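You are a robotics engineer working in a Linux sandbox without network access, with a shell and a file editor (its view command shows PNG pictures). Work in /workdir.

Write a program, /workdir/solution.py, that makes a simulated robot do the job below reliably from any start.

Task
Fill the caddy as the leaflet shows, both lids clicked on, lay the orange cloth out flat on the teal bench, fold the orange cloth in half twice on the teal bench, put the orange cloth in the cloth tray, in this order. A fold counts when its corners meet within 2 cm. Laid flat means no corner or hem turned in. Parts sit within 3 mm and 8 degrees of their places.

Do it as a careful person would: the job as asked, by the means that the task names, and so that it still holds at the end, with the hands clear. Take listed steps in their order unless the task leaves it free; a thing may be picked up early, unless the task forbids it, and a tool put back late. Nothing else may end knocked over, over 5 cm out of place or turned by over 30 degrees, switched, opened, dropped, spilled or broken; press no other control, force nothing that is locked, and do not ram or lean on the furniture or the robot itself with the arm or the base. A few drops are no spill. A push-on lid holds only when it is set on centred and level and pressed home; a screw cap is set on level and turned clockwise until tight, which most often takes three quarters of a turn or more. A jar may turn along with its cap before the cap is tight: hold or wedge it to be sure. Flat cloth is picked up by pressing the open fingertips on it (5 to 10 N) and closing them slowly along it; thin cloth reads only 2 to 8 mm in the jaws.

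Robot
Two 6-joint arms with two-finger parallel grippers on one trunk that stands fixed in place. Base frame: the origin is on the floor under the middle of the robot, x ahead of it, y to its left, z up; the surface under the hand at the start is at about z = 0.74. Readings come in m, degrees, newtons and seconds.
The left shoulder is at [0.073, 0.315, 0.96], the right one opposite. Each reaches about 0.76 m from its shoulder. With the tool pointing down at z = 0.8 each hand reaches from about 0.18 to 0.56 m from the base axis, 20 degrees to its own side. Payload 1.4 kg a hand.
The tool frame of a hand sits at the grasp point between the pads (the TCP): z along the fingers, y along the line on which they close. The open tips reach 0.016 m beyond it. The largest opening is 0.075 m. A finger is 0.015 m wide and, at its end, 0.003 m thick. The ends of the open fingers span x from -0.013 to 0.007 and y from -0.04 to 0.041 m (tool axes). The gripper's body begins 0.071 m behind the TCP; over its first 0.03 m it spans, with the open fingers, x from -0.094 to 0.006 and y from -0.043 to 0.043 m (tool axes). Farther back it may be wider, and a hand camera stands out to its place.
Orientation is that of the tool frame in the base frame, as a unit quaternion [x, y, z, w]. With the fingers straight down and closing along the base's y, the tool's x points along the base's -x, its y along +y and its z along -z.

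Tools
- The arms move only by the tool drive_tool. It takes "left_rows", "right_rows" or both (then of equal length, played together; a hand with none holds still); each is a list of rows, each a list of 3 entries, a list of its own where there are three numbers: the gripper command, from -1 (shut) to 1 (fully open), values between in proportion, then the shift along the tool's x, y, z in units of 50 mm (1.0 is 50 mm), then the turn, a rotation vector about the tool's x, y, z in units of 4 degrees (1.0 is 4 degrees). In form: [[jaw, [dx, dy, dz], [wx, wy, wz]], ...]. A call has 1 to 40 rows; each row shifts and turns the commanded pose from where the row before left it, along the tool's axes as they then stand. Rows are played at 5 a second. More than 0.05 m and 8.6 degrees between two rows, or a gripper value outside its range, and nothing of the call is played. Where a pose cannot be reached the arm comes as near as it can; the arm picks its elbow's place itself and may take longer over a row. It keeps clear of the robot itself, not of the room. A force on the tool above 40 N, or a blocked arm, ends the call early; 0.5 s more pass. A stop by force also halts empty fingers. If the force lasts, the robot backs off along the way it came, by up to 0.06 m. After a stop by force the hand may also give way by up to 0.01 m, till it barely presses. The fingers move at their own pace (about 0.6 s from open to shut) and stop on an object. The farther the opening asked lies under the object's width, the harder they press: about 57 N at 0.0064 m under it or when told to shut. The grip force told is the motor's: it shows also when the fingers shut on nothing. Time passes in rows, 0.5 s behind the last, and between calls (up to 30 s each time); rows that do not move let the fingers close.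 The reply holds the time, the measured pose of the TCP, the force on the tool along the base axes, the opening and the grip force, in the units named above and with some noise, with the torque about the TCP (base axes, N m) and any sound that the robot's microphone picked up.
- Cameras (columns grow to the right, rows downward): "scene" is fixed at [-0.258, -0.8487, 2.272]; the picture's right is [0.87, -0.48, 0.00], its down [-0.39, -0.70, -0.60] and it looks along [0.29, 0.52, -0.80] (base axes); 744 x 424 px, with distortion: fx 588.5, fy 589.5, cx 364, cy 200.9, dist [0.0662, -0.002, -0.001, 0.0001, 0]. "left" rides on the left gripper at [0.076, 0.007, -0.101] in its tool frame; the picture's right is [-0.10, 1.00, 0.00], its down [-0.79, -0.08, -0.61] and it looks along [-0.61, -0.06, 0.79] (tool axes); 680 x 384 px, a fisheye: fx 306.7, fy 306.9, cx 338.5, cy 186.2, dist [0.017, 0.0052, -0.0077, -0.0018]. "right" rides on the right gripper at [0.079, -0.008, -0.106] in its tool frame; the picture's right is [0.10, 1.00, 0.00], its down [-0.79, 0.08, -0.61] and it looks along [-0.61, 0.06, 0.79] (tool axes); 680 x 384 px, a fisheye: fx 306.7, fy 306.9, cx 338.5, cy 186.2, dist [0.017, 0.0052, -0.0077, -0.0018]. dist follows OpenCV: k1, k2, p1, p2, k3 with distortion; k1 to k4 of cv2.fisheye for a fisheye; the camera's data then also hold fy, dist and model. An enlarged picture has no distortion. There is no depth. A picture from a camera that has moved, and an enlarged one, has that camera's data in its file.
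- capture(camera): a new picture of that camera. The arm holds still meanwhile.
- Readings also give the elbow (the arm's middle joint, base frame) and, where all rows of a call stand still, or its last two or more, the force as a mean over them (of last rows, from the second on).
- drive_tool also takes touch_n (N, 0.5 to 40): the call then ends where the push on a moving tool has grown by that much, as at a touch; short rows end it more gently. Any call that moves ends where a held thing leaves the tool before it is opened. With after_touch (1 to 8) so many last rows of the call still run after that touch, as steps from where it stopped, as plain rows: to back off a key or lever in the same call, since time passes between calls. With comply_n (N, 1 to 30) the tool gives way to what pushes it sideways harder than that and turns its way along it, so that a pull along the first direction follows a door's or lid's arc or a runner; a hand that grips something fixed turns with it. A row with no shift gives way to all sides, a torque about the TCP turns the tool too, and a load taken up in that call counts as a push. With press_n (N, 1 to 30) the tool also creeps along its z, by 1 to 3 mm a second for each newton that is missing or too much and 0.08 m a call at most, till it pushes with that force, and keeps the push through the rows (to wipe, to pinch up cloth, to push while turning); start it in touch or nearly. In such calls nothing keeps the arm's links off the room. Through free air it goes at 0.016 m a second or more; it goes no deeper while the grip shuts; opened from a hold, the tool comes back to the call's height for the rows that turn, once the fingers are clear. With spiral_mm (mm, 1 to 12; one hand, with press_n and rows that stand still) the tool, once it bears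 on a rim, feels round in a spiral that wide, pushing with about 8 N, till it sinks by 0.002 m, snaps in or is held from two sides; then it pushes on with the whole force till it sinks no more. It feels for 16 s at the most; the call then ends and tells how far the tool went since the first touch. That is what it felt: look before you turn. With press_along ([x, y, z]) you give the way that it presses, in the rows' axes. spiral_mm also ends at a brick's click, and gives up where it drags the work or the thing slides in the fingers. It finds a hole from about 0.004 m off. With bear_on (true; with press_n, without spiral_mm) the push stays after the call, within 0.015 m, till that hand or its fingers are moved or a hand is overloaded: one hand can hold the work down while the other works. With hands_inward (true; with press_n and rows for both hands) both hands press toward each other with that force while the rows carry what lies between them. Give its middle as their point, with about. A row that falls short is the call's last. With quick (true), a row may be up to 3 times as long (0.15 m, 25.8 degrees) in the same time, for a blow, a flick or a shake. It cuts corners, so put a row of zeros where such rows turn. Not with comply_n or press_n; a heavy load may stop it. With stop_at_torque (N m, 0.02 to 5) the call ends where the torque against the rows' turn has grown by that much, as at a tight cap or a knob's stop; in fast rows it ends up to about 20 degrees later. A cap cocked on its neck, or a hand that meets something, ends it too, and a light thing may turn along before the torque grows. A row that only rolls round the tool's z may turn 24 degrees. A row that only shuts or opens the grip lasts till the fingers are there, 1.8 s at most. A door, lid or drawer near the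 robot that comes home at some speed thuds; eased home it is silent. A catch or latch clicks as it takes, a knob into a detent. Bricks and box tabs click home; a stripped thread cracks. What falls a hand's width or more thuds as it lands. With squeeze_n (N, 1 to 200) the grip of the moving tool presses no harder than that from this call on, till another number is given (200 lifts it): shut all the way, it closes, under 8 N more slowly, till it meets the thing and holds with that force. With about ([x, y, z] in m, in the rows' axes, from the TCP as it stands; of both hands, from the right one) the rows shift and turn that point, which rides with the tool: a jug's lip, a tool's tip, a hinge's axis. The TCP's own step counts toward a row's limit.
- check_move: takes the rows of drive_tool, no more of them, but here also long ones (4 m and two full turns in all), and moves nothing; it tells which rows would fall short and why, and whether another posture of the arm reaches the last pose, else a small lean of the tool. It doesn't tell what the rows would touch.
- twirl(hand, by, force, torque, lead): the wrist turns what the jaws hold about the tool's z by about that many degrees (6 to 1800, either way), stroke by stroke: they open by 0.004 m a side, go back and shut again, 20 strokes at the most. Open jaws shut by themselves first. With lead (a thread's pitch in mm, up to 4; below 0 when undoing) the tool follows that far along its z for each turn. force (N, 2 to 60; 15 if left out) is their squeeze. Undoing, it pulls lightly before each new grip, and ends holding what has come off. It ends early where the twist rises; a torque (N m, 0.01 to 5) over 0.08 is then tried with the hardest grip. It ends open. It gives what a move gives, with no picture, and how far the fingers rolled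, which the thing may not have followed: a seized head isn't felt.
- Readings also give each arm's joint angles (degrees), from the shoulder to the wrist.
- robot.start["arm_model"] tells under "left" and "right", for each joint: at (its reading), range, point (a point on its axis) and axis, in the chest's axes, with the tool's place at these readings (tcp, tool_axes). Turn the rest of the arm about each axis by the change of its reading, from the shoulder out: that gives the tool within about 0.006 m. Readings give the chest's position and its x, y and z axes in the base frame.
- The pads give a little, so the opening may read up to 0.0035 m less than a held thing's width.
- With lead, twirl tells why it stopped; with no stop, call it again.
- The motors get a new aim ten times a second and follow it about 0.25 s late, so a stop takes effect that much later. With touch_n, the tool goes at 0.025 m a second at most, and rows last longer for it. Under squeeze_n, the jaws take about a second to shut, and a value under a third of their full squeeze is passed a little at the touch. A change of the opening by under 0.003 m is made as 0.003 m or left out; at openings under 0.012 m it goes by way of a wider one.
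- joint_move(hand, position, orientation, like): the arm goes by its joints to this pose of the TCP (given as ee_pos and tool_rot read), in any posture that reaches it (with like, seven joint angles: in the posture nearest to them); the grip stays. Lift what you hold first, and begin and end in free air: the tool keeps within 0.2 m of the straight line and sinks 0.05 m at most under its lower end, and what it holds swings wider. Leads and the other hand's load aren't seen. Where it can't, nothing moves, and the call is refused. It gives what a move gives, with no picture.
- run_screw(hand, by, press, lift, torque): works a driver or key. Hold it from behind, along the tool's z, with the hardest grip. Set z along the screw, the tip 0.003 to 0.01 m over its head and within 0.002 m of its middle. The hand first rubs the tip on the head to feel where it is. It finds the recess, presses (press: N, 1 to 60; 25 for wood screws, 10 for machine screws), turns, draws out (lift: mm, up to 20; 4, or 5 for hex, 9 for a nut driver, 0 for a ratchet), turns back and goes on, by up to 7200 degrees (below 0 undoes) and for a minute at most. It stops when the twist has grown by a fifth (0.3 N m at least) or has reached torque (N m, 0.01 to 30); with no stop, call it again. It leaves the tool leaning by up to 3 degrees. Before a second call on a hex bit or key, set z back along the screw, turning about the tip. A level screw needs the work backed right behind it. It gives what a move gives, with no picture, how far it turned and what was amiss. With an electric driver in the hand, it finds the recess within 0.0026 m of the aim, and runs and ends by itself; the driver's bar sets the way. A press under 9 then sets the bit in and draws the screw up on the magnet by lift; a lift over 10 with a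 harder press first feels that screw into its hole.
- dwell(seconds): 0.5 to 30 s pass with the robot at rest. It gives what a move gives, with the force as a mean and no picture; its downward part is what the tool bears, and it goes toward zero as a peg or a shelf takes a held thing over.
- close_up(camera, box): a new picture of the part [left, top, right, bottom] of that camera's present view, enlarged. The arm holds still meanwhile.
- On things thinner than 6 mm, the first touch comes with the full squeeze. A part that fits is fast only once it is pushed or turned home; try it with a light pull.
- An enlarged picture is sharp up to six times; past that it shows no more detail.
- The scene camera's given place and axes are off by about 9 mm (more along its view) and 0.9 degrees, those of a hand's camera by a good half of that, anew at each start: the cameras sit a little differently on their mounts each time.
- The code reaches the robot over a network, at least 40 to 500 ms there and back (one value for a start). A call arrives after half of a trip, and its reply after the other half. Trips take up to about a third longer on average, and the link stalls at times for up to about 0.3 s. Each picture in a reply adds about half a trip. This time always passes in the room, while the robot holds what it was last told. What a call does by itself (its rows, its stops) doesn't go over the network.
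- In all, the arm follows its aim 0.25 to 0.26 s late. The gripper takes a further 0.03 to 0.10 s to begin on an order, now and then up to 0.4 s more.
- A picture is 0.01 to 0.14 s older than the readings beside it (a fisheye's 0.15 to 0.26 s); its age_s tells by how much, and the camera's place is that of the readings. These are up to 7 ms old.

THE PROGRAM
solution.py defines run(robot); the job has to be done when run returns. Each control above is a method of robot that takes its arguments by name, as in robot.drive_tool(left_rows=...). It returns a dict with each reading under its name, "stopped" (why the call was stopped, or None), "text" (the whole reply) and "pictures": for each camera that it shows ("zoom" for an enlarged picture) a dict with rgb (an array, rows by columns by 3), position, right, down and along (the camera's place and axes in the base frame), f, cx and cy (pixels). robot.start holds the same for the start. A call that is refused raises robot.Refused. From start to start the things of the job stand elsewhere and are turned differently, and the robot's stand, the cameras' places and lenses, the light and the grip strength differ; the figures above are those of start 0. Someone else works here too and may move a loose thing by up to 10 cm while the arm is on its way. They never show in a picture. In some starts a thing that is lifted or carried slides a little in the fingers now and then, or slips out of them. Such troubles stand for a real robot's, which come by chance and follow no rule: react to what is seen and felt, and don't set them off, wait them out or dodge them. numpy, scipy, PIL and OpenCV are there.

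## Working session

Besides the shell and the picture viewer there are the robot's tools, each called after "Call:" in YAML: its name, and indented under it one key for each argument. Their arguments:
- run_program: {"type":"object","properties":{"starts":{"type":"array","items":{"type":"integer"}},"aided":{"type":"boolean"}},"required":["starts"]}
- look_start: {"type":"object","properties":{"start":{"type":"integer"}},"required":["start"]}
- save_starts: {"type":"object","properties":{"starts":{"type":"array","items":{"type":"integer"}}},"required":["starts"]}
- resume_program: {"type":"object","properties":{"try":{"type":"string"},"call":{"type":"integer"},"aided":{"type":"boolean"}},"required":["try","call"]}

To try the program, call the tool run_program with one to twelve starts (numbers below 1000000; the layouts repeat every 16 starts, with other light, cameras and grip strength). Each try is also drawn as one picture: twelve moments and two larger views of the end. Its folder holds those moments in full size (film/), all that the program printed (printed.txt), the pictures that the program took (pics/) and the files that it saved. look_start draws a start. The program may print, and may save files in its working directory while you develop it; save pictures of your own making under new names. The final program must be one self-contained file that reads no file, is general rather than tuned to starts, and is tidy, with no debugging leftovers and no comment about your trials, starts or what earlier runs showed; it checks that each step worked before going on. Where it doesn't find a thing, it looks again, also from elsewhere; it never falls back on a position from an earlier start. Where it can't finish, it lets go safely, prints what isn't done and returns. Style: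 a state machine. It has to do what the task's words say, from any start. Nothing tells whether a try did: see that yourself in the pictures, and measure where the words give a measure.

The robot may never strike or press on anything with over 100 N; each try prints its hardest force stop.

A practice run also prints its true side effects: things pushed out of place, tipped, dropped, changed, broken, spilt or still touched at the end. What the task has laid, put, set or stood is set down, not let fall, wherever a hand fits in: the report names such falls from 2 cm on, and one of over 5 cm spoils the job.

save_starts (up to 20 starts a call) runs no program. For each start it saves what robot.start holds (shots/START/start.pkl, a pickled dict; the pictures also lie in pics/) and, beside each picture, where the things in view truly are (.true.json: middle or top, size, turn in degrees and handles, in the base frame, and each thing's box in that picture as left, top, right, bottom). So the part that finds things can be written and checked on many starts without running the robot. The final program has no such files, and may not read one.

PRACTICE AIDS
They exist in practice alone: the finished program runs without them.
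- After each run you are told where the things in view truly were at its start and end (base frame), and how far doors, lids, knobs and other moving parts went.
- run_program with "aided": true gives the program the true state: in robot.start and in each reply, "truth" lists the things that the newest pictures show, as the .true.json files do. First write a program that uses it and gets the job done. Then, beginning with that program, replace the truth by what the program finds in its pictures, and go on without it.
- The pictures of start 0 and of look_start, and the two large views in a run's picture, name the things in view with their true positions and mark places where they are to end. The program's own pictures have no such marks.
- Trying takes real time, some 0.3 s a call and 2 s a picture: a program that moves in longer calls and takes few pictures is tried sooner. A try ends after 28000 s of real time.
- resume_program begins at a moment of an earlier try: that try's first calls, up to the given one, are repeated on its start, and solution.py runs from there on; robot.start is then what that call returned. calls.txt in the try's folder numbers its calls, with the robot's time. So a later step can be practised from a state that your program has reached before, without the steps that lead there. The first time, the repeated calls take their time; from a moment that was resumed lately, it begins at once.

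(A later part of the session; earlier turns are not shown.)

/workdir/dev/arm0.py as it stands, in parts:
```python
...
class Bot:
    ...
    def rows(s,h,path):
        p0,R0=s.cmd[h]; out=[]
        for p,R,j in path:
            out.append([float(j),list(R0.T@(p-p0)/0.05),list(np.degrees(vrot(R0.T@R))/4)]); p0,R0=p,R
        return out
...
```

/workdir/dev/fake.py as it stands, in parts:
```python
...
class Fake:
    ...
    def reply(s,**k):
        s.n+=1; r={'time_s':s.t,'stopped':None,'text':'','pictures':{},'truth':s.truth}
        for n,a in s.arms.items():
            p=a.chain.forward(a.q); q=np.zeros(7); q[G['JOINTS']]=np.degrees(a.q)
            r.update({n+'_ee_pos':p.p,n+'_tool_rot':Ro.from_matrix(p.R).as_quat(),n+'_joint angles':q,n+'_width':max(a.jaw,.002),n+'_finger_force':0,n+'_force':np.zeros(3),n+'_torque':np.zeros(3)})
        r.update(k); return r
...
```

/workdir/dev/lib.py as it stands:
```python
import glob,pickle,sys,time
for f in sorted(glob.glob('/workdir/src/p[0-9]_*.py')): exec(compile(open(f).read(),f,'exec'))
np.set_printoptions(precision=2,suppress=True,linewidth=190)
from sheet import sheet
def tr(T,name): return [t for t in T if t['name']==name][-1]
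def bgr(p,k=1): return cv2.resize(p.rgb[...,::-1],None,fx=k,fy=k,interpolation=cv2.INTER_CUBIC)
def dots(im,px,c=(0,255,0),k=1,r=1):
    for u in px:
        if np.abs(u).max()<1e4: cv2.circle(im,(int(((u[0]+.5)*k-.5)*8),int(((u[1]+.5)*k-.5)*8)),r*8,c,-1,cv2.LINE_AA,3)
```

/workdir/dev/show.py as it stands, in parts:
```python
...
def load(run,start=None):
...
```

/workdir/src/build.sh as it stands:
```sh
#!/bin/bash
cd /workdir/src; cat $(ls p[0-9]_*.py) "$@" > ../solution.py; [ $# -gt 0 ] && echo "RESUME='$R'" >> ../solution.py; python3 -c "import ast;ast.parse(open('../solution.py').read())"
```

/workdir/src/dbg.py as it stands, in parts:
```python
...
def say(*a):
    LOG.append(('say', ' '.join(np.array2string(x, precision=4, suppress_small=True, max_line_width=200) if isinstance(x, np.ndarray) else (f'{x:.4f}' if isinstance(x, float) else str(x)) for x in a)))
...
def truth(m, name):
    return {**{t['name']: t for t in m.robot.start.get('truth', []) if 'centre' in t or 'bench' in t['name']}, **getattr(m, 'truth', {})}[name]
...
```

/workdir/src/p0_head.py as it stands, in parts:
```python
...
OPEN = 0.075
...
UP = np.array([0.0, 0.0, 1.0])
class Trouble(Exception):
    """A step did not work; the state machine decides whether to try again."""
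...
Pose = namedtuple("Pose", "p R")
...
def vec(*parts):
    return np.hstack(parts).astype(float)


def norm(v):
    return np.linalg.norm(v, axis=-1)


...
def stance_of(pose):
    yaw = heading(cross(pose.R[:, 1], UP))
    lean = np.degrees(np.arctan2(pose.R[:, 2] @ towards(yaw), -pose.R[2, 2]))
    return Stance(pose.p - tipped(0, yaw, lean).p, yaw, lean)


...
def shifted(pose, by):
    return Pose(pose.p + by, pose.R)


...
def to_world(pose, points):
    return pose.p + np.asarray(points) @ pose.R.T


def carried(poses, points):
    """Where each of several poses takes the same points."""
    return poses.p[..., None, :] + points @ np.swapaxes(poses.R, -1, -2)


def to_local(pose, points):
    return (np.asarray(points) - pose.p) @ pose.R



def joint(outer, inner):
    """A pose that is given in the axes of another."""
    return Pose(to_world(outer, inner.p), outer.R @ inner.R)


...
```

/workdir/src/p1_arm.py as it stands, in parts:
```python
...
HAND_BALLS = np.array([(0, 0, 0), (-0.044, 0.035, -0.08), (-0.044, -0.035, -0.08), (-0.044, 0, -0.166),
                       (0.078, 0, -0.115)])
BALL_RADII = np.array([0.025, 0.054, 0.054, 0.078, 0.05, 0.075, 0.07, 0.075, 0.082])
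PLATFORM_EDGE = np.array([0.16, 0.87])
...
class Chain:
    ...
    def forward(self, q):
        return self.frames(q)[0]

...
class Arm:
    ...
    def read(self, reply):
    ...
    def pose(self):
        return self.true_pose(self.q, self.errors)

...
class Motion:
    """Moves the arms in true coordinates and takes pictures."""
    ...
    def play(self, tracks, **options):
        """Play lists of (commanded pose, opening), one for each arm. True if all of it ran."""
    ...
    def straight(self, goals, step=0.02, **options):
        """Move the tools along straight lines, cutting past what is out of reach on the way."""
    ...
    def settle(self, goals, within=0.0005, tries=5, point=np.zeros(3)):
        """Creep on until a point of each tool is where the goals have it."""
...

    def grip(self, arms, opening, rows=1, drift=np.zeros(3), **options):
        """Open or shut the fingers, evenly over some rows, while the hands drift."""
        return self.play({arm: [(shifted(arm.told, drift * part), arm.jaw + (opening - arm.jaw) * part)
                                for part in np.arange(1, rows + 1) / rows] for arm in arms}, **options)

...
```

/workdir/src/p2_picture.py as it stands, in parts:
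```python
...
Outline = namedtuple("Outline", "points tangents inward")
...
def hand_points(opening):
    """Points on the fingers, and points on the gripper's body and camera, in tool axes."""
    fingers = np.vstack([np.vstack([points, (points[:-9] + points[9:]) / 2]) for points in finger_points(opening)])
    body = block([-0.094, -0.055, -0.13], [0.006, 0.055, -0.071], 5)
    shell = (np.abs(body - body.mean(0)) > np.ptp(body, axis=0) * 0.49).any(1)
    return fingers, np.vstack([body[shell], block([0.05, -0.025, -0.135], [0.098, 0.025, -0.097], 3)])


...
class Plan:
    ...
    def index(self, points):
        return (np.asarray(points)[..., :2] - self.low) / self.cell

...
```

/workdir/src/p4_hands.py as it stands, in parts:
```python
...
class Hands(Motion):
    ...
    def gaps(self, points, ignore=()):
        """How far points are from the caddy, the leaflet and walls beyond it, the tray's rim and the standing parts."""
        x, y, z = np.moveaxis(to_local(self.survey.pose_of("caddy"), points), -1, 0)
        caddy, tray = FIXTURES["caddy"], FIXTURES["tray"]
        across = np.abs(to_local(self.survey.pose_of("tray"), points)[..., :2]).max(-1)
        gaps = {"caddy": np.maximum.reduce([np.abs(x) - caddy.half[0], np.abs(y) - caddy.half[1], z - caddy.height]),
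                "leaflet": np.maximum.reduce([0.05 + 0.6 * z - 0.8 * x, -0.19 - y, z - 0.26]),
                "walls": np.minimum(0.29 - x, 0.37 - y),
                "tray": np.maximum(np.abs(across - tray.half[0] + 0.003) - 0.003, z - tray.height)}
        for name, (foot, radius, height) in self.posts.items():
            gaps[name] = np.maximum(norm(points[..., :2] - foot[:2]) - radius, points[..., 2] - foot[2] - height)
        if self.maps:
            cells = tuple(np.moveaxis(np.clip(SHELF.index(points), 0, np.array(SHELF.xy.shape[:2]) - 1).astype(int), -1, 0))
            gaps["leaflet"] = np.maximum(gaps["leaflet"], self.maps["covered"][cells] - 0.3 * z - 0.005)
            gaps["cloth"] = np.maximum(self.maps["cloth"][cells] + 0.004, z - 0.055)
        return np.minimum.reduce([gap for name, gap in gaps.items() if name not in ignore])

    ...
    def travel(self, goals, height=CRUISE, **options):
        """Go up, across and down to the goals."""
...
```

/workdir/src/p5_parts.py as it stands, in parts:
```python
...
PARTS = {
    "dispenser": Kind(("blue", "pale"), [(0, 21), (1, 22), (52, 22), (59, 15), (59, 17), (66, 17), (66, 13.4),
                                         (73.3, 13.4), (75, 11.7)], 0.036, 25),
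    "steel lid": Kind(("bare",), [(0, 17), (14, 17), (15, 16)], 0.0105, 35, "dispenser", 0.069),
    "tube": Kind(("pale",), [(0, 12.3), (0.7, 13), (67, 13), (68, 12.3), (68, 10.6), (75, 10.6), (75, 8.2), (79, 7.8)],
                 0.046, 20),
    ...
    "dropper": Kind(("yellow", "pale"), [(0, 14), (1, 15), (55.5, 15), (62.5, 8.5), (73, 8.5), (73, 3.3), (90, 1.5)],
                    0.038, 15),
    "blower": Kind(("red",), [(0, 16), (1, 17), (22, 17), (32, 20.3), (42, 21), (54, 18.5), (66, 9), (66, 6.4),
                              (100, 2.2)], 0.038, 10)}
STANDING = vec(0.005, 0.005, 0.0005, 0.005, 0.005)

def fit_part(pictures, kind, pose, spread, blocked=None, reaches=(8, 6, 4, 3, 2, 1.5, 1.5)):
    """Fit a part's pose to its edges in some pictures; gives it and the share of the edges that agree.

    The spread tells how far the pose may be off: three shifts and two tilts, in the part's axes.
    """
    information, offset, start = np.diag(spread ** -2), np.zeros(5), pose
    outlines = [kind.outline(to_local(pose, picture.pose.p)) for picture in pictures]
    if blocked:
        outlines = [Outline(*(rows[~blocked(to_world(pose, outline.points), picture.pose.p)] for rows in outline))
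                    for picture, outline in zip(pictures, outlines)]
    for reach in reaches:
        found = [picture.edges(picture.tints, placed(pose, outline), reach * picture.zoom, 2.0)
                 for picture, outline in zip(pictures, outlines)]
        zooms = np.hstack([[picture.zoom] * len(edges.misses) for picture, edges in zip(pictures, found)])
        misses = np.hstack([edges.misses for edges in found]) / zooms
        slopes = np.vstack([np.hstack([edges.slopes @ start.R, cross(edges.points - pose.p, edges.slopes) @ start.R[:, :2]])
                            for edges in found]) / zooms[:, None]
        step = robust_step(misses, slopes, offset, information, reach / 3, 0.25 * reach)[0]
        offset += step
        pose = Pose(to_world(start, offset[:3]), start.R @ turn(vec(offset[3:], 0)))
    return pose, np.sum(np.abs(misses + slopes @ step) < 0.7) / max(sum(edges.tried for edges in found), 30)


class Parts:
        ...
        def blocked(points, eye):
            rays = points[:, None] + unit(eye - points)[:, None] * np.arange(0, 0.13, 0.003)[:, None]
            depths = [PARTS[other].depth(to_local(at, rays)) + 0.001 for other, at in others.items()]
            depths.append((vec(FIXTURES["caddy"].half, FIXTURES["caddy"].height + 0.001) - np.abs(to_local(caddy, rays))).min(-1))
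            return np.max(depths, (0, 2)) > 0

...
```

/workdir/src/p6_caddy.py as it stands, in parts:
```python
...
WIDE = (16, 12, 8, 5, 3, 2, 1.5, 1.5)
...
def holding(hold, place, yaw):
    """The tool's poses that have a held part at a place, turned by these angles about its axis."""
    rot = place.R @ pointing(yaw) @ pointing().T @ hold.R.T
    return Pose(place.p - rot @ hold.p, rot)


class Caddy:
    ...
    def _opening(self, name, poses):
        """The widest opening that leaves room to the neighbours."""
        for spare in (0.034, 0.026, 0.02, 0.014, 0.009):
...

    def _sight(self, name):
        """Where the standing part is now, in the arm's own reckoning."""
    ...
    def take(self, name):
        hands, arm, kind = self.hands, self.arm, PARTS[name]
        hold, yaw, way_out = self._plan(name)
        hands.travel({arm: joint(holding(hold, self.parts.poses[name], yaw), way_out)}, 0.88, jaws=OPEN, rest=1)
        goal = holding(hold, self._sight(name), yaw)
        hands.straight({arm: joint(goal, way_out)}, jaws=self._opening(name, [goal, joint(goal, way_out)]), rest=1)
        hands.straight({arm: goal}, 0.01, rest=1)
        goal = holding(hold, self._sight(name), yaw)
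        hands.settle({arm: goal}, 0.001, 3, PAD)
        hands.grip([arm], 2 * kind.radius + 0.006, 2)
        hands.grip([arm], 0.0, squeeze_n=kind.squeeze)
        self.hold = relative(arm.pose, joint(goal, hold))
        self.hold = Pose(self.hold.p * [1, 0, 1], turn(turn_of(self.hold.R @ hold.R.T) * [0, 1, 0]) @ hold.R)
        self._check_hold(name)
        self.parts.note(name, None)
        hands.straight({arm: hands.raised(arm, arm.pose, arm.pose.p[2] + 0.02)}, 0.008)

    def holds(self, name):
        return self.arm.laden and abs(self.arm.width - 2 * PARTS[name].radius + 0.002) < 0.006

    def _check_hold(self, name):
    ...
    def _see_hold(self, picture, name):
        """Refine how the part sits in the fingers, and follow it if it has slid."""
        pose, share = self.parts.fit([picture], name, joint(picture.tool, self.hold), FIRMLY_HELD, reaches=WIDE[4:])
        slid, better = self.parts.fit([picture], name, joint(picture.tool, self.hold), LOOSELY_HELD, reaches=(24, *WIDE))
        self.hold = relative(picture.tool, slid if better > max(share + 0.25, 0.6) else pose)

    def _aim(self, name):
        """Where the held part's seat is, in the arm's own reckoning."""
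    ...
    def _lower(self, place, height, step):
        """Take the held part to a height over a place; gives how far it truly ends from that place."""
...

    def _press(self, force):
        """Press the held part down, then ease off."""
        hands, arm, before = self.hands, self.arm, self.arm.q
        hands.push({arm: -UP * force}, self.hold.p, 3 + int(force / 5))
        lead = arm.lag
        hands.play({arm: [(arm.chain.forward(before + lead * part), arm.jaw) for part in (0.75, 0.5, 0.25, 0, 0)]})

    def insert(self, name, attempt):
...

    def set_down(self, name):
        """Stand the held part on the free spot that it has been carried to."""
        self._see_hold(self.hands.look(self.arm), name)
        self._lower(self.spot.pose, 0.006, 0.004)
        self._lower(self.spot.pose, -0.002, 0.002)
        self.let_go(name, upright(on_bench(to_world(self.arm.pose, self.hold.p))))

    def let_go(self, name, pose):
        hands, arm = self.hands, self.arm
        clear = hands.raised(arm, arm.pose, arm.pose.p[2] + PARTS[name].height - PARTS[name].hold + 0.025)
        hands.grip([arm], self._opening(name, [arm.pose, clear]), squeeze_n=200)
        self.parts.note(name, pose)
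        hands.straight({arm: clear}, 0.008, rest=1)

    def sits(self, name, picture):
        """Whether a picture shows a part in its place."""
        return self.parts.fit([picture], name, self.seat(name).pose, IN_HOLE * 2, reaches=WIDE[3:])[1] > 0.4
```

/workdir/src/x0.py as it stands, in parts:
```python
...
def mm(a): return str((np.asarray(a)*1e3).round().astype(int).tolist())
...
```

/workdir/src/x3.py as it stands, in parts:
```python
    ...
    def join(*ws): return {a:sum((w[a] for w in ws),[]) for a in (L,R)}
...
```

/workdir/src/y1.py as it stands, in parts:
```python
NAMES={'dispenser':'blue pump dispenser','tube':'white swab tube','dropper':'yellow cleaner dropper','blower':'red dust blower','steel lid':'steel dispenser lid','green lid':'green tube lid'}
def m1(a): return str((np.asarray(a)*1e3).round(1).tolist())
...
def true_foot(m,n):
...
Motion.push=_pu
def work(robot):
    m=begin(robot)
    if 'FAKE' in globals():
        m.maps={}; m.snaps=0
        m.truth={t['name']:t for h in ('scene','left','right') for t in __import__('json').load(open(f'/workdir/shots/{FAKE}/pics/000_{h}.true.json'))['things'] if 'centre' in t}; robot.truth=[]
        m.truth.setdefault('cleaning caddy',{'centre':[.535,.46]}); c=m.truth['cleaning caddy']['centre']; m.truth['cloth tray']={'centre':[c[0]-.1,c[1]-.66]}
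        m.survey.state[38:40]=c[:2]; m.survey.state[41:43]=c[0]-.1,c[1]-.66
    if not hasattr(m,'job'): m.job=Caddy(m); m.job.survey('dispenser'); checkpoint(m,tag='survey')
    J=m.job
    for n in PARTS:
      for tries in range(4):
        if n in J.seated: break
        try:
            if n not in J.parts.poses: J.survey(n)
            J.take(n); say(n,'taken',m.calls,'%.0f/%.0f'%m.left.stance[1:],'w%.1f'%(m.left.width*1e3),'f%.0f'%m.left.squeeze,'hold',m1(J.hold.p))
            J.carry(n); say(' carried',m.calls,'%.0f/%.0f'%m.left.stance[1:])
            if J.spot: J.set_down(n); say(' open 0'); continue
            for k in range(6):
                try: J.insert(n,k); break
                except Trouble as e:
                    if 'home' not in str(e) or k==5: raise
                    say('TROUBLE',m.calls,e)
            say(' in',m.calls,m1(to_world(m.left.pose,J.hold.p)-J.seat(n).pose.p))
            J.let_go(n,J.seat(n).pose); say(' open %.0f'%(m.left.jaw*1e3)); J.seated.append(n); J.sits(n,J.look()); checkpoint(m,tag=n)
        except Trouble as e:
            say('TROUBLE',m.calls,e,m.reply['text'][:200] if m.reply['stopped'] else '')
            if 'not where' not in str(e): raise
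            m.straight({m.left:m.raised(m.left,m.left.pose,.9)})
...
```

```bash
cd /workdir/src && python3 - <<'E'
import re
s=open('p5_parts.py').read()
s=s.replace('''def fit_part(pictures, kind, pose, spread, blocked=None, reaches=(8, 6, 4, 3, 2, 1.5, 1.5)):''','''def fit_part(pictures, kind, pose, spread, blocked, reaches=(8, 6, 4, 3, 2, 1.5, 1.5), width=1.0):''')
s=s.replace('''    The spread tells how far the pose may be off: three shifts and two tilts, in the part's axes.
''','''    The spread tells how far the pose may be off: three shifts and two tilts, in the part's axes. A soft part may be
    squeezed to a smaller width along its y.
''')
s=s.replace('''    outlines = [kind.outline(to_local(pose, picture.pose.p)) for picture in pictures]
    if blocked:
        outlines = [Outline(*(rows[~blocked(to_world(pose, outline.points), picture.pose.p)] for rows in outline))
                    for picture, outline in zip(pictures, outlines)]
''','''    scale, outlines = vec(1, min((width + 0.0015) / (2 * kind.radius), 1), 1), []
    for picture in pictures:
        outline = kind.outline(to_local(pose, picture.pose.p) / scale)
        shows = ~blocked(to_world(pose, outline.points), picture.pose.p)
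        outlines.append(Outline(*(rows[shows] * scale for rows in outline)))
''')
s=s.replace("(100, 2.2)], 0.038, 10)}","(99, 2.2)], 0.04, 28)}").replace("0.038, 15),","0.038, 20),")
open('p5_parts.py','w').write(s)
s=open('p1_arm.py').read()
s=s.replace('''    def grip(self, arms''','''    def seek(self, arm, force):
        """Feel downward for a hole or a neck and press into it. What the arm was last told is then only roughly known."""
        lag = arm.lag
        self.play({arm: [(arm.told, arm.jaw)] * 2}, press_n=force, spiral_mm=5, press_along=(-UP @ arm.pose.R).tolist())
        arm.told = arm.chain.forward(arm.q + lag)

    def grip(self, arms''')
open('p1_arm.py','w').write(s)
s=open('p6_caddy.py').read()
a=s.index("    def _press(self, force):"); b=s.index("    def set_down")
s=s[:a]+'''    def insert(self, name):
        hands, arm, entry, snaps = self.hands, self.arm, self.seat(name).entry, self.hands.snaps
        for height in (0.009, 0.005):
            seat = self._aim(name)
            self._lower(seat, entry + height, 0.004)
            hands.settle({arm: holding(self.hold, shifted(seat, UP * (entry + height)), self.yaw)}, 0.001, 3, self.hold.p)
        self._check_hold(name)
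        lid = PARTS[name].on in PARTS
        hands.seek(arm, 24 if lid else 9)
        if not (hands.snaps > snaps if lid else to_world(arm.pose, self.hold.p)[2] < seat.p[2] + 0.004):
            self._lower(seat, entry + 0.02, 0.004)
            arm.astray = True
            raise Trouble(f"the {name} did not go home")

'''+s[b:]
s=s.replace('''        hands.straight({arm: clear}, 0.008, rest=1)

    def sits''','''        hands.straight({arm: clear}, 0.008, rest=1)
        arm.astray = True

    def sits''')
s=s.replace("FIRMLY_HELD, reaches=WIDE[4:])","FIRMLY_HELD, reaches=WIDE[4:], width=self.arm.width)").replace("LOOSELY_HELD, reaches=(24, *WIDE))","LOOSELY_HELD, reaches=(24, *WIDE), width=self.arm.width)")
s=s.replace("abs(self.arm.width - 2 * PARTS[name].radius + 0.002) < 0.006","0.55 < self.arm.width / (2 * PARTS[name].radius) < 1.15")
open('p6_caddy.py','w').write(s)
s=open('y1.py').read()
s=s.replace("J.insert(n,k); break","J.insert(n); break")
s=s.replace("def work(robot):",'''_seek=Motion.seek
def _sk(self,arm,force):
    b=arm.pose; J=self.job; n=min(PARTS,key=lambda n:(n in J.seated)); t0=self.reply.get('time_s',0); _seek(self,arm,force)
    say('   seek',self.calls,n,'from',m1(to_world(b,J.hold.p)-J.seat(n).pose.p),'to',m1(to_world(arm.pose,J.hold.p)-J.seat(n).pose.p),'true',mm(true_foot(self,n)-J.seat(n).pose.p),truth(self,NAMES[n]).get('tilt'),'F',arm.force.round(0).tolist(),self.snaps,'\\n      '+' | '.join(l for l in self.reply['text'].split('\\n') if not l.startswith(('left_','right_','chest','time','truth')))[:300])
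    if 'FAKE' in globals(): self.snaps+=1
Motion.seek=_sk
def work(robot):''')
open('y1.py','w').write(s)
E
grep -n "width" p5_parts.py | head; R= ./build.sh dbg.py x0.py y1.py; cat ../dev/dryc.sh; grep -n "PLATFORM\|def comfortable" -A0 p1_arm.py; cd ../dev; python3 - <<'E'
from show import *
LOG,calls,P=load(71,13)
for e in LOG:
    if e[0]=='call' and e[1] in (130,131,132): print(e[1],e[2],e[4]['text'][:900] if e[1]==132 else e[4].get('left_ee_pos'))
E
```

```text
50:def fit_part(pictures, kind, pose, spread, blocked, reaches=(8, 6, 4, 3, 2, 1.5, 1.5), width=1.0):
54:    squeezed to a smaller width along its y.
57:    scale, outlines = vec(1, min((width + 0.0015) / (2 * kind.radius), 1), 1), []
one(){ K=$1 python3 fake.py 018_start0 $(ls ../runs/018_start0/ck* | grep -o 'ck[0-9]*' | tr -d ck) v | grep -E "EXC|UNR|taken|carried|open|calls" | awk -v k=$1 'BEGIN{printf "%s: ",k} /taken/{printf "%s %s>",substr($1,1,3),$(NF-6)} /carried/{printf "%s",$3} /open/{printf " o%s | ",$2} /EXC|UNR|calls/{printf "%s ",$0} END{print ""}' | cut -c1-330; }
for k in "$@"; do one $k; done
13:PLATFORM_EDGE = np.array([0.16, 0.87])
--
175:    def comfortable(self, pose, sag=0.0):
--
177:        beyond = np.maximum(self.balls(pose)[..., ::2] - PLATFORM_EDGE - [0, sag], 0)
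130 drive_tool [0.4463, 0.378, 0.8807]
131 drive_tool [0.2206, 0.1039, 0.885]
132 drive_tool time_s: 233.8
left_ee_pos: [0.2119, 0.1143, 0.8198]
left_tool_rot: [0.55, 0.821, 0.065, -0.139]
left_force: [0.6, 0.6, -1.2]
left_torque: [-0.06, -0.03, 0.01]
left_width: 0.075
left_finger_force: 0.1
left_joint angles: [54.2, 30.2, 0.0, 110.9, 56.7, 91.4, -13.3]
left_elbow: [0.1489, 0.1762, 1.188]
right_ee_pos: [0.2679, -0.3919, 1.0044]
right_tool_rot: [0.232, 0.972, 0.005, -0.041]
right_force: [0.5, -0.5, 0.5]
right_torque: [-0.01, -0.01, 0.0]
right_width: 0.075
right_finger_force: 0.0
right_joint angles: [-24.2, 4.2, 0.0, 95.7, 84.8, 90.3, 2.8]
right_elbow: [0.0961, -0.316, 1.223]
left joints allow a turn about the tool's z of: [20.0, -140.0]
chest position: [0.0001, 0.0, 0.9601]
chest axes: [[1.0, 0.0, 0.0], [0.0, 1.0, 0.0], [0.0, 0.0, 1.0]]
head pan, tilt: [-0.8, 62.8]
stops so far: 1
stopped in row 6 (left hand): the arm was blocked (arm near the robot's body); the commanded pose is
```

```bash
cd /workdir/dev; cat show.py | head -40; python3 - <<'E'
from show import *
LOG,calls,P=load(71,13)
r=[e for e in LOG if e[0]=='call' and e[1]==132][0]
rows=r[3]['left_rows']; print(len(rows)); print(np.round([x[1] for x in rows],2).tolist())
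po=Pose(np.array(r[4]['left_ee_pos']),Rotation.from_quat(r[4]['left_tool_rot']).as_matrix())
print(stance_of(po)); b=carried(po,HAND_BALLS); print(b.round(3)); print((norm(np.maximum(b[:,::2]-PLATFORM_EDGE,0))-BALL_RADII[:5]).round(3))
f,bd=hand_points(.075); 
for pts in (f,bd):
    w=to_world(po,pts); d=norm(np.maximum(w[:,::2]-PLATFORM_EDGE,0)); print(d.min().round(3), pts[d.argmin()])
E
ls ../runs/071_start13/film | tail -4
```

```text
from lib import *
def load(run,start=None):
    d=glob.glob('/workdir/runs/%03d_start%s'%(run,'*' if start is None else start))[0]
    LOG=pickle.load(open(d+'/log.pkl','rb')); calls={e[1]:e for e in LOG if e[0]=='call'}; P={}
    for e in LOG:
        if e[0]=='look':
            r=calls[e[1]][4]; p=Picture(list(r['pictures'].values())[0]); p.pose=Pose(*e[3]); p.tool=Pose(*e[4]); p.opening=e[5]; p.state=e[6]; p.hand=e[2]; p.truth={t['name']:t for t in r.get('truth',[])}
            p.unmasked=p.clear.copy()
            for pts in finger_points(p.opening,.002):
                for part in (pts[:18],pts[9:]): p.hide(to_world(p.tool,part))
            p.hide(to_world(p.tool, block([-0.1, -0.06, -0.13], [0.007, 0.06, -0.061], 6)))
            P[e[1]]=p
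    return LOG,calls,P
if __name__=='__main__':
    LOG,calls,P=load(int(sys.argv[1]),sys.argv[2]); ims=[]
    for n,p in P.items():
        im=bgr(p); im[p.clear==0]//=2; sv=Survey([]); sv.state=p.state
        for name in FIXTURES:
            po=sv.pose_of(name); dots(im,p.project(placed(po,box_outline(FIXTURES[name],to_local(po,p.pose.p))).points),(0,0,255))
        cv2.putText(im,str(n),(5,28),0,1,(0,255,255),2); ims.append(im)
    sheet(ims,4,450)
7
[[-0.14, 0.05, 0.38], [-0.06, -0.01, 0.27], [-0.09, -0.01, 0.41], [-0.09, -0.01, 0.41], [-0.06, -0.01, 0.27], [-0.03, -0.01, 0.14], [0.0, 0.0, 0.0]]
Stance(tip=array([0.21, 0.11, 0.8 ]), yaw=np.float64(-67.23104629721618), lean=np.float64(-17.47701599548471))
[[0.21 0.11 0.82]
 [0.27 0.07 0.88]
 [0.21 0.04 0.88]
 [0.25 0.03 0.96]
 [0.2  0.15 0.95]]
[ 0.03  0.06 -0.    0.06  0.04]
0.002 [ 0.01 -0.06 -0.05]
0.024 [-0.02 -0.06 -0.07]
08_151s.png
09_170s.png
10_200s.png
11_234s.png
```

View /workdir/runs/071_start13/film.png

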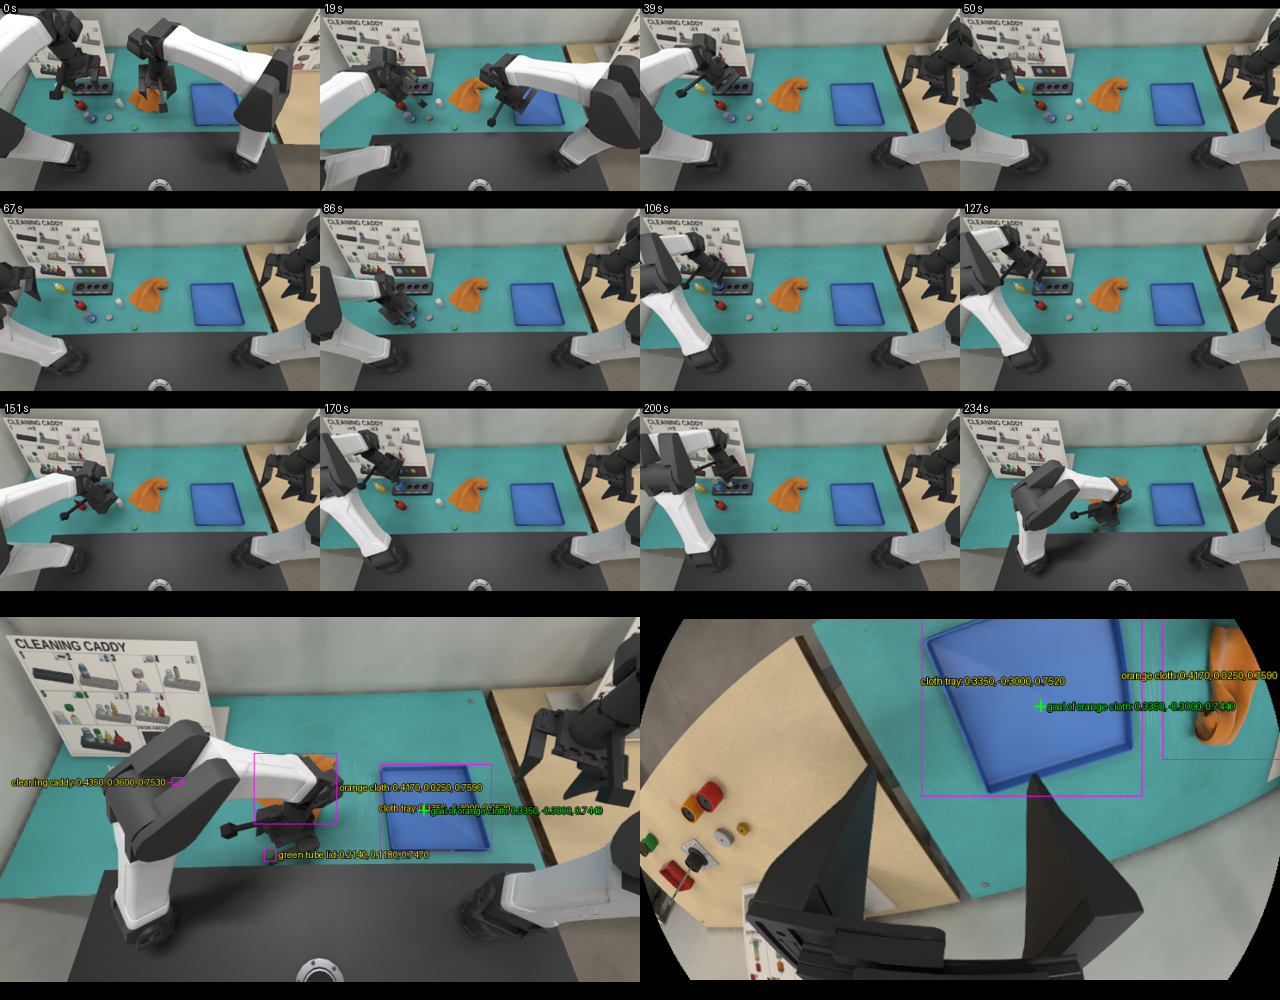

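```bash
cd /workdir/src && python3 - <<'E'
s=open('p4_hands.py').read()
s=s.replace('''                "walls": np.minimum(0.29 - x, 0.37 - y),
''','''                "walls": np.minimum(0.29 - x, 0.37 - y),
                "platform": norm(np.maximum(points[..., ::2] - PLATFORM_EDGE, 0)) - 0.008,
''')
s=s.replace('''"""How far points are from the caddy, the leaflet and walls beyond it, the tray's rim and the standing parts."""''','''"""How far points are from the fixed things, the robot's platform and the standing parts."""''')
open('p4_hands.py','w').write(s)
s=open('p6_caddy.py').read()
s=s.replace('''        hands.travel({arm: joint(holding(hold, self.parts.poses[name], yaw), way_out)}, 0.88, jaws=OPEN, rest=1)
        goal = holding(hold, self._sight(name), yaw)
        hands.straight({arm: joint(goal, way_out)}, jaws=self._opening(name, [goal, joint(goal, way_out)]), rest=1)
''','''        goal = holding(hold, self.parts.poses[name], yaw)
        hands.travel({arm: joint(goal, way_out)}, 0.88, jaws=self._opening(name, [goal, joint(goal, way_out)]), rest=1)
        goal = holding(hold, self._sight(name), yaw)
        hands.straight({arm: joint(goal, way_out)}, rest=1)
''')
open('p6_caddy.py','w').write(s)
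E
R= ./build.sh dbg.py x0.py y1.py; cd ../dev; bash dryc.sh 13 3
```

```text
13: EXC Trouble('the dispenser did not go home') calls 61 t 77 dis 60/12>-25/12EXC Trouble('the dispenser did not go home') [('work', 1920), ('insert', 1492)] 
3: EXC Trouble('the dispenser did not go home') calls 61 t 70 dis -15/12>-25/12EXC Trouble('the dispenser did not go home') [('work', 1920), ('insert', 1492)] 
```

```bash
cd /workdir/src && python3 - <<'E'
s=open('y1.py').read()
s=s.replace("    if 'FAKE' in globals(): self.snaps+=1\nMotion.seek","    if 'FAKE' in globals(): self.snaps+=1; J._lower(J.seat(n).pose,0,.01)\nMotion.seek")
open('y1.py','w').write(s)
E
R= ./build.sh dbg.py x0.py y1.py; cd ../dev; bash dryc.sh 13 3
```

```text
13: calls 157 t 232 dis 60/12>-25/12 o75 | ste -60/12>-25/12 o68 | tub -20/-0>-55/-0 o60 | gre -60/-20>-25/-20 o0 | gre -0/12>-50/12 o61 | dro 30/-0>-50/-0 o64 | blo 20/-0>-50/-0 o75 | 
3: calls 138 t 194 dis -15/12>-25/12 o75 | ste -35/12>-25/12 o68 | tub 15/4>-60/4 o60 | gre 15/16>-50/16 o61 | dro -15/-0>-50/-0 o64 | blo 35/4>-55/4 o75 | 
```

Call:
run_program:
  starts: [3,5,9,11,13,14]
  aided: true

```text
start 3: the program ran to its end; ended at 296 s after 130 calls; force stops 0; side effects: cc pump is still touched; picture: runs/072_start3/film.png
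truly, at the start (base frame, m): blue pump dispenser middle [0.459, 0.192, 0.777], turned -39.0 degrees; white swab tube middle [0.457, 0.419, 0.779], turned -93.0 degrees; yellow cleaner dropper middle [0.38, 0.205, 0.785], turned 100.0 degrees; red dust blower middle [0.35, 0.496, 0.79], turned -162.0 degrees; steel dispenser lid middle [0.316, 0.15, 0.747], turned -175.0 degrees; green tube lid middle [0.361, 0.384, 0.747], turned -82.0 degrees; orange cloth middle [0.509, 0.019, 0.757], its own corners [[0.547, 0.072, 0.741], [0.597, 0.004, 0.74], [0.432, -0.038, 0.741], [0.386, 0.119, 0.743]], 33% lying open; teal bench top [0.54, 0.1, 0.74], turned -90.0 degrees; cloth tray top [0.435, -0.3, 0.744], turned -90.0 degrees; cleaning caddy middle [0.535, 0.36, 0.753], turned -90.0 degrees; cloth tray middle [0.435, -0.3, 0.752], turned -90.0 degrees
truly, at the end (base frame, m): blue pump dispenser middle [0.537, 0.425, 0.798], turned -52.0 degrees; white swab tube middle [0.457, 0.419, 0.779], turned -93.0 degrees; yellow cleaner dropper middle [0.38, 0.205, 0.785], turned 100.0 degrees; red dust blower middle [0.35, 0.496, 0.79], turned -162.0 degrees; steel dispenser lid middle [0.316, 0.15, 0.747], turned -175.0 degrees; green tube lid middle [0.361, 0.384, 0.747], turned -82.0 degrees; orange cloth middle [0.509, 0.019, 0.757], its own corners [[0.547, 0.072, 0.741], [0.597, 0.004, 0.74], [0.432, -0.038, 0.741], [0.386, 0.119, 0.743]], 33% lying open; teal bench top [0.54, 0.1, 0.74], turned -90.0 degrees; cloth tray top [0.435, -0.3, 0.744], turned -90.0 degrees; cleaning caddy middle [0.534, 0.36, 0.753], turned -89.0 degrees; leaflet middle [0.714, 0.444, 0.873], turned -87.0 degrees; cloth tray middle [0.435, -0.3, 0.752], turned -90.0 degrees
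EXC Trouble('the dispenser did not go home')

start 5: the program ran to its end; ended at 338 s after 128 calls; force stops 0; side effects: cc pump is still touched; picture: runs/072_start5/film.png
truly, at the start (base frame, m): blue pump dispenser middle [0.544, 0.119, 0.777], turned 45.0 degrees; white swab tube middle [0.347, 0.195, 0.779], turned -102.0 degrees; yellow cleaner dropper middle [0.405, 0.437, 0.785], turned 56.0 degrees; red dust blower middle [0.414, 0.531, 0.79], turned 111.0 degrees; steel dispenser lid middle [0.29, 0.25, 0.747], turned 168.0 degrees; green tube lid middle [0.53, 0.195, 0.747], turned -175.0 degrees; orange cloth middle [0.479, -0.048, 0.754], its own corners [[0.51, -0.014, 0.741], [0.559, -0.058, 0.74], [0.375, -0.083, 0.741], [0.394, 0.066, 0.741]], 35% lying open; teal bench top [0.54, 0.1, 0.74], turned -90.0 degrees; cloth tray top [0.435, -0.3, 0.744], turned -90.0 degrees; cleaning caddy middle [0.535, 0.36, 0.753], turned -90.0 degrees; cloth tray middle [0.435, -0.3, 0.752], turned -90.0 degrees
truly, at the end (base frame, m): blue pump dispenser middle [0.525, 0.425, 0.804], turned 39.0 degrees; white swab tube middle [0.347, 0.195, 0.779], turned -102.0 degrees; yellow cleaner dropper middle [0.405, 0.437, 0.785], turned 56.0 degrees; steel dispenser lid middle [0.29, 0.25, 0.747], turned 168.0 degrees; green tube lid middle [0.53, 0.195, 0.747], turned -175.0 degrees; orange cloth middle [0.479, -0.048, 0.754], its own corners [[0.51, -0.014, 0.741], [0.559, -0.058, 0.74], [0.375, -0.083, 0.741], [0.394, 0.066, 0.741]], 35% lying open; teal bench top [0.54, 0.1, 0.74], turned -90.0 degrees; cloth tray top [0.435, -0.3, 0.744], turned -90.0 degrees; cleaning caddy middle [0.536, 0.36, 0.753], turned -90.0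 degrees; leaflet middle [0.705, 0.437, 0.873], turned -84.0 degrees; cloth tray middle [0.435, -0.3, 0.752], turned -90.0 degrees
EXC Trouble('the dispenser did not go home')

start 9: the program ran to its end; ended at 575 s after 258 calls; force stops 1, the hardest at 40 N; side effects: none; picture: runs/072_start9/film.png
truly, at the start (base frame, m): blue pump dispenser middle [0.419, 0.514, 0.777], turned 38.0 degrees; white swab tube middle [0.364, 0.417, 0.779], turned 110.0 degrees; yellow cleaner dropper middle [0.381, 0.652, 0.785], turned 176.0 degrees; red dust blower middle [0.457, 0.261, 0.79], turned 120.0 degrees; steel dispenser lid middle [0.513, 0.63, 0.747], turned -21.0 degrees; green tube lid middle [0.442, 0.333, 0.747], turned -107.0 degrees; orange cloth middle [0.478, 0.11, 0.759], its own corners [[0.499, 0.149, 0.741], [0.555, 0.091, 0.74], [0.4, 0.015, 0.741], [0.365, 0.199, 0.742]], 30% lying open; teal bench top [0.54, 0.2, 0.74], turned -90.0 degrees; cloth tray top [0.435, -0.2, 0.744], turned -90.0 degrees; cloth tray middle [0.435, -0.2, 0.752], turned -90.0 degrees; cleaning caddy middle [0.535, 0.46, 0.753], turned -90.0 degrees
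truly, at the end (base frame, m): blue pump dispenser middle [0.537, 0.524, 0.782], turned -11.0 degrees; white swab tube middle [0.538, 0.476, 0.784], turned 30.0 degrees; yellow cleaner dropper middle [0.539, 0.437, 0.79], turned 61.0 degrees; red dust blower middle [0.54, 0.393, 0.795], turned 70.0 degrees; steel dispenser lid middle [0.426, 0.664, 0.747], turned -15.0 degrees; green tube lid middle [0.538, 0.476, 0.825], turned -80.0 degrees; orange cloth middle [0.478, 0.11, 0.759], its own corners [[0.499, 0.149, 0.741], [0.555, 0.091, 0.74], [0.4, 0.015, 0.741], [0.365, 0.199, 0.742]], 30% lying open; teal bench top [0.54, 0.2, 0.74], turned -90.0 degrees; cloth tray top [0.435, -0.2, 0.744], turned -90.0 degrees; cleaning caddy middle [0.534, 0.46, 0.753], turned -89.0 degrees; leaflet middle [0.706, 0.485, 0.873], turned -86.0 degrees; cloth tray middle [0.435, -0.2, 0.752], turned -90.0 degrees

start 11: the program ran to its end; ended at 305 s after 136 calls; force stops 0; side effects: cc lid is still touched; picture: runs/072_start11/film.png
truly, at the start (base frame, m): blue pump dispenser middle [0.545, 0.06, 0.777], turned -75.0 degrees; white swab tube middle [0.31, 0.456, 0.779], turned 114.0 degrees; yellow cleaner dropper middle [0.439, 0.453, 0.785], turned -34.0 degrees; red dust blower middle [0.353, 0.261, 0.79], turned 157.0 degrees; steel dispenser lid middle [0.6, 0.155, 0.747], turned -128.0 degrees; green tube lid middle [0.42, 0.24, 0.747], turned -173.0 degrees; orange cloth middle [0.456, -0.045, 0.758], its own corners [[0.481, -0.027, 0.743], [0.493, -0.098, 0.741], [0.345, -0.031, 0.741], [0.421, 0.104, 0.742]], 32% lying open; teal bench top [0.54, 0.05, 0.74], turned -90.0 degrees; cloth tray top [0.435, -0.35, 0.744],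 turned -90.0 degrees; cleaning caddy middle [0.535, 0.31, 0.753], turned -90.0 degrees; cloth tray middle [0.435, -0.35, 0.752], turned -90.0 degrees; leaflet middle [0.707, 0.424, 0.873], turned -87.0 degrees
truly, at the end (base frame, m): blue pump dispenser middle [0.513, 0.38, 0.785], turned -65.0 degrees; white swab tube middle [0.31, 0.456, 0.779], turned 114.0 degrees; yellow cleaner dropper middle [0.439, 0.453, 0.785], turned -34.0 degrees; red dust blower middle [0.353, 0.261, 0.79], turned 157.0 degrees; steel dispenser lid middle [0.527, 0.372, 0.838], turned -117.0 degrees; green tube lid middle [0.42, 0.24, 0.747], turned -173.0 degrees; orange cloth middle [0.456, -0.045, 0.758], its own corners [[0.481, -0.027, 0.743], [0.493, -0.098, 0.741], [0.345, -0.031, 0.741], [0.421, 0.104, 0.742]], 32% lying open; teal bench top [0.54, 0.05, 0.74], turned -90.0 degrees; cloth tray top [0.435, -0.35, 0.744], turned -90.0 degrees; cleaning caddy middle [0.521, 0.314, 0.753], turned -83.0 degrees; leaflet middle [0.707, 0.424, 0.873], turned -87.0 degrees; cloth tray middle [0.435, -0.35, 0.752], turned -90.0 degrees
EXC Trouble('the caddy has been moved')

start 13: the program ran to its end; ended at 303 s after 122 calls; force stops 0; side effects: cc pump is still touched; picture: runs/072_start13/film.png
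truly, at the start (base frame, m): blue pump dispenser middle [0.263, 0.338, 0.777], turned -93.0 degrees; white swab tube middle [0.331, 0.197, 0.779], turned 113.0 degrees; yellow cleaner dropper middle [0.427, 0.521, 0.785], turned 60.0 degrees; red dust blower middle [0.327, 0.395, 0.79], turned 13.0 degrees; steel dispenser lid middle [0.269, 0.251, 0.747], turned 61.0 degrees; green tube lid middle [0.214, 0.118, 0.747], turned -151.0 degrees; orange cloth middle [0.417, 0.025, 0.759], its own corners [[0.458, 0.048, 0.741], [0.475, -0.031, 0.741], [0.311, 0.048, 0.741], [0.368, 0.17, 0.742]], 31% lying open; teal bench top [0.44, 0.1, 0.74], turned -90.0 degrees; cloth tray top [0.335, -0.3, 0.744], turned -90.0 degrees; cleaning caddy middle [0.435, 0.36, 0.753], turned -90.0 degrees; cloth tray middle [0.335, -0.3, 0.752], turned -90.0 degrees; leaflet middle [0.605, 0.484, 0.873], turned -91.0 degrees
truly, at the end (base frame, m): blue pump dispenser middle [0.435, 0.424, 0.789], turned -178.0 degrees; white swab tube middle [0.331, 0.197, 0.779], turned 113.0 degrees; yellow cleaner dropper middle [0.427, 0.521, 0.785], turned 60.0 degrees; red dust blower middle [0.327, 0.395, 0.79], turned 13.0 degrees; steel dispenser lid middle [0.269, 0.251, 0.747], turned 61.0 degrees; green tube lid middle [0.214, 0.118, 0.747], turned -151.0 degrees; orange cloth middle [0.417, 0.025, 0.759], its own corners [[0.458, 0.048, 0.741], [0.475, -0.031, 0.741], [0.311, 0.048, 0.741], [0.368, 0.17, 0.742]], 31% lying open; teal bench top [0.44, 0.1, 0.74], turned -90.0 degrees; cloth tray top [0.335, -0.3, 0.744], turned -90.0 degrees; cleaning caddy middle [0.432, 0.36, 0.753], turned -89.0 degrees; leaflet middle [0.605, 0.484, 0.873], turned -91.0 degrees; cloth tray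 middle [0.335, -0.3, 0.752], turned -90.0 degrees
EXC Trouble('the dispenser did not go home')

start 14: the program ran to its end; ended at 419 s after 191 calls; force stops 0; side effects: cc swabs is still touched; picture: runs/072_start14/film.png
truly, at the start (base frame, m): blue pump dispenser middle [0.307, 0.104, 0.777], turned -91.0 degrees; white swab tube middle [0.379, 0.205, 0.779], turned 90.0 degrees; yellow cleaner dropper middle [0.391, 0.309, 0.785], turned -110.0 degrees; red dust blower middle [0.54, 0.205, 0.79], turned -93.0 degrees; steel dispenser lid middle [0.349, 0.377, 0.747], turned 105.0 degrees; green tube lid middle [0.326, 0.322, 0.747], turned 30.0 degrees; orange cloth middle [0.497, -0.021, 0.757], its own corners [[0.519, 0.03, 0.741], [0.576, -0.033, 0.74], [0.404, -0.067, 0.741], [0.369, 0.066, 0.743]], 32% lying open; teal bench top [0.54, 0.1, 0.74], turned -90.0 degrees; cloth tray top [0.435, -0.3, 0.744], turned -90.0 degrees; cleaning caddy middle [0.535, 0.36, 0.753], turned -90.0 degrees; cloth tray middle [0.435, -0.3, 0.752], turned -90.0 degrees
truly, at the end (base frame, m): blue pump dispenser middle [0.541, 0.425, 0.782], turned -76.0 degrees; white swab tube middle [0.545, 0.379, 0.806], turned 49.0 degrees; yellow cleaner dropper middle [0.391, 0.309, 0.785], turned -110.0 degrees; red dust blower middle [0.54, 0.205, 0.79], turned -93.0 degrees; steel dispenser lid middle [0.541, 0.425, 0.821], turned 60.0 degrees; green tube lid middle [0.326, 0.322, 0.747], turned 30.0 degrees; orange cloth middle [0.497, -0.021, 0.757], its own corners [[0.519, 0.03, 0.741], [0.576, -0.033, 0.74], [0.404, -0.067, 0.741], [0.369, 0.066, 0.743]], 32% lying open; teal bench top [0.54, 0.1, 0.74], turned -90.0 degrees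; cloth tray top [0.435, -0.3, 0.744], turned -90.0 degrees; cleaning caddy middle [0.536, 0.361, 0.753], turned -90.0 degrees; leaflet middle [0.72, 0.489, 0.873], turned -90.0 degrees; cloth tray middle [0.435, -0.3, 0.752], turned -90.0 degrees
EXC Trouble('the tube did not go home')
```

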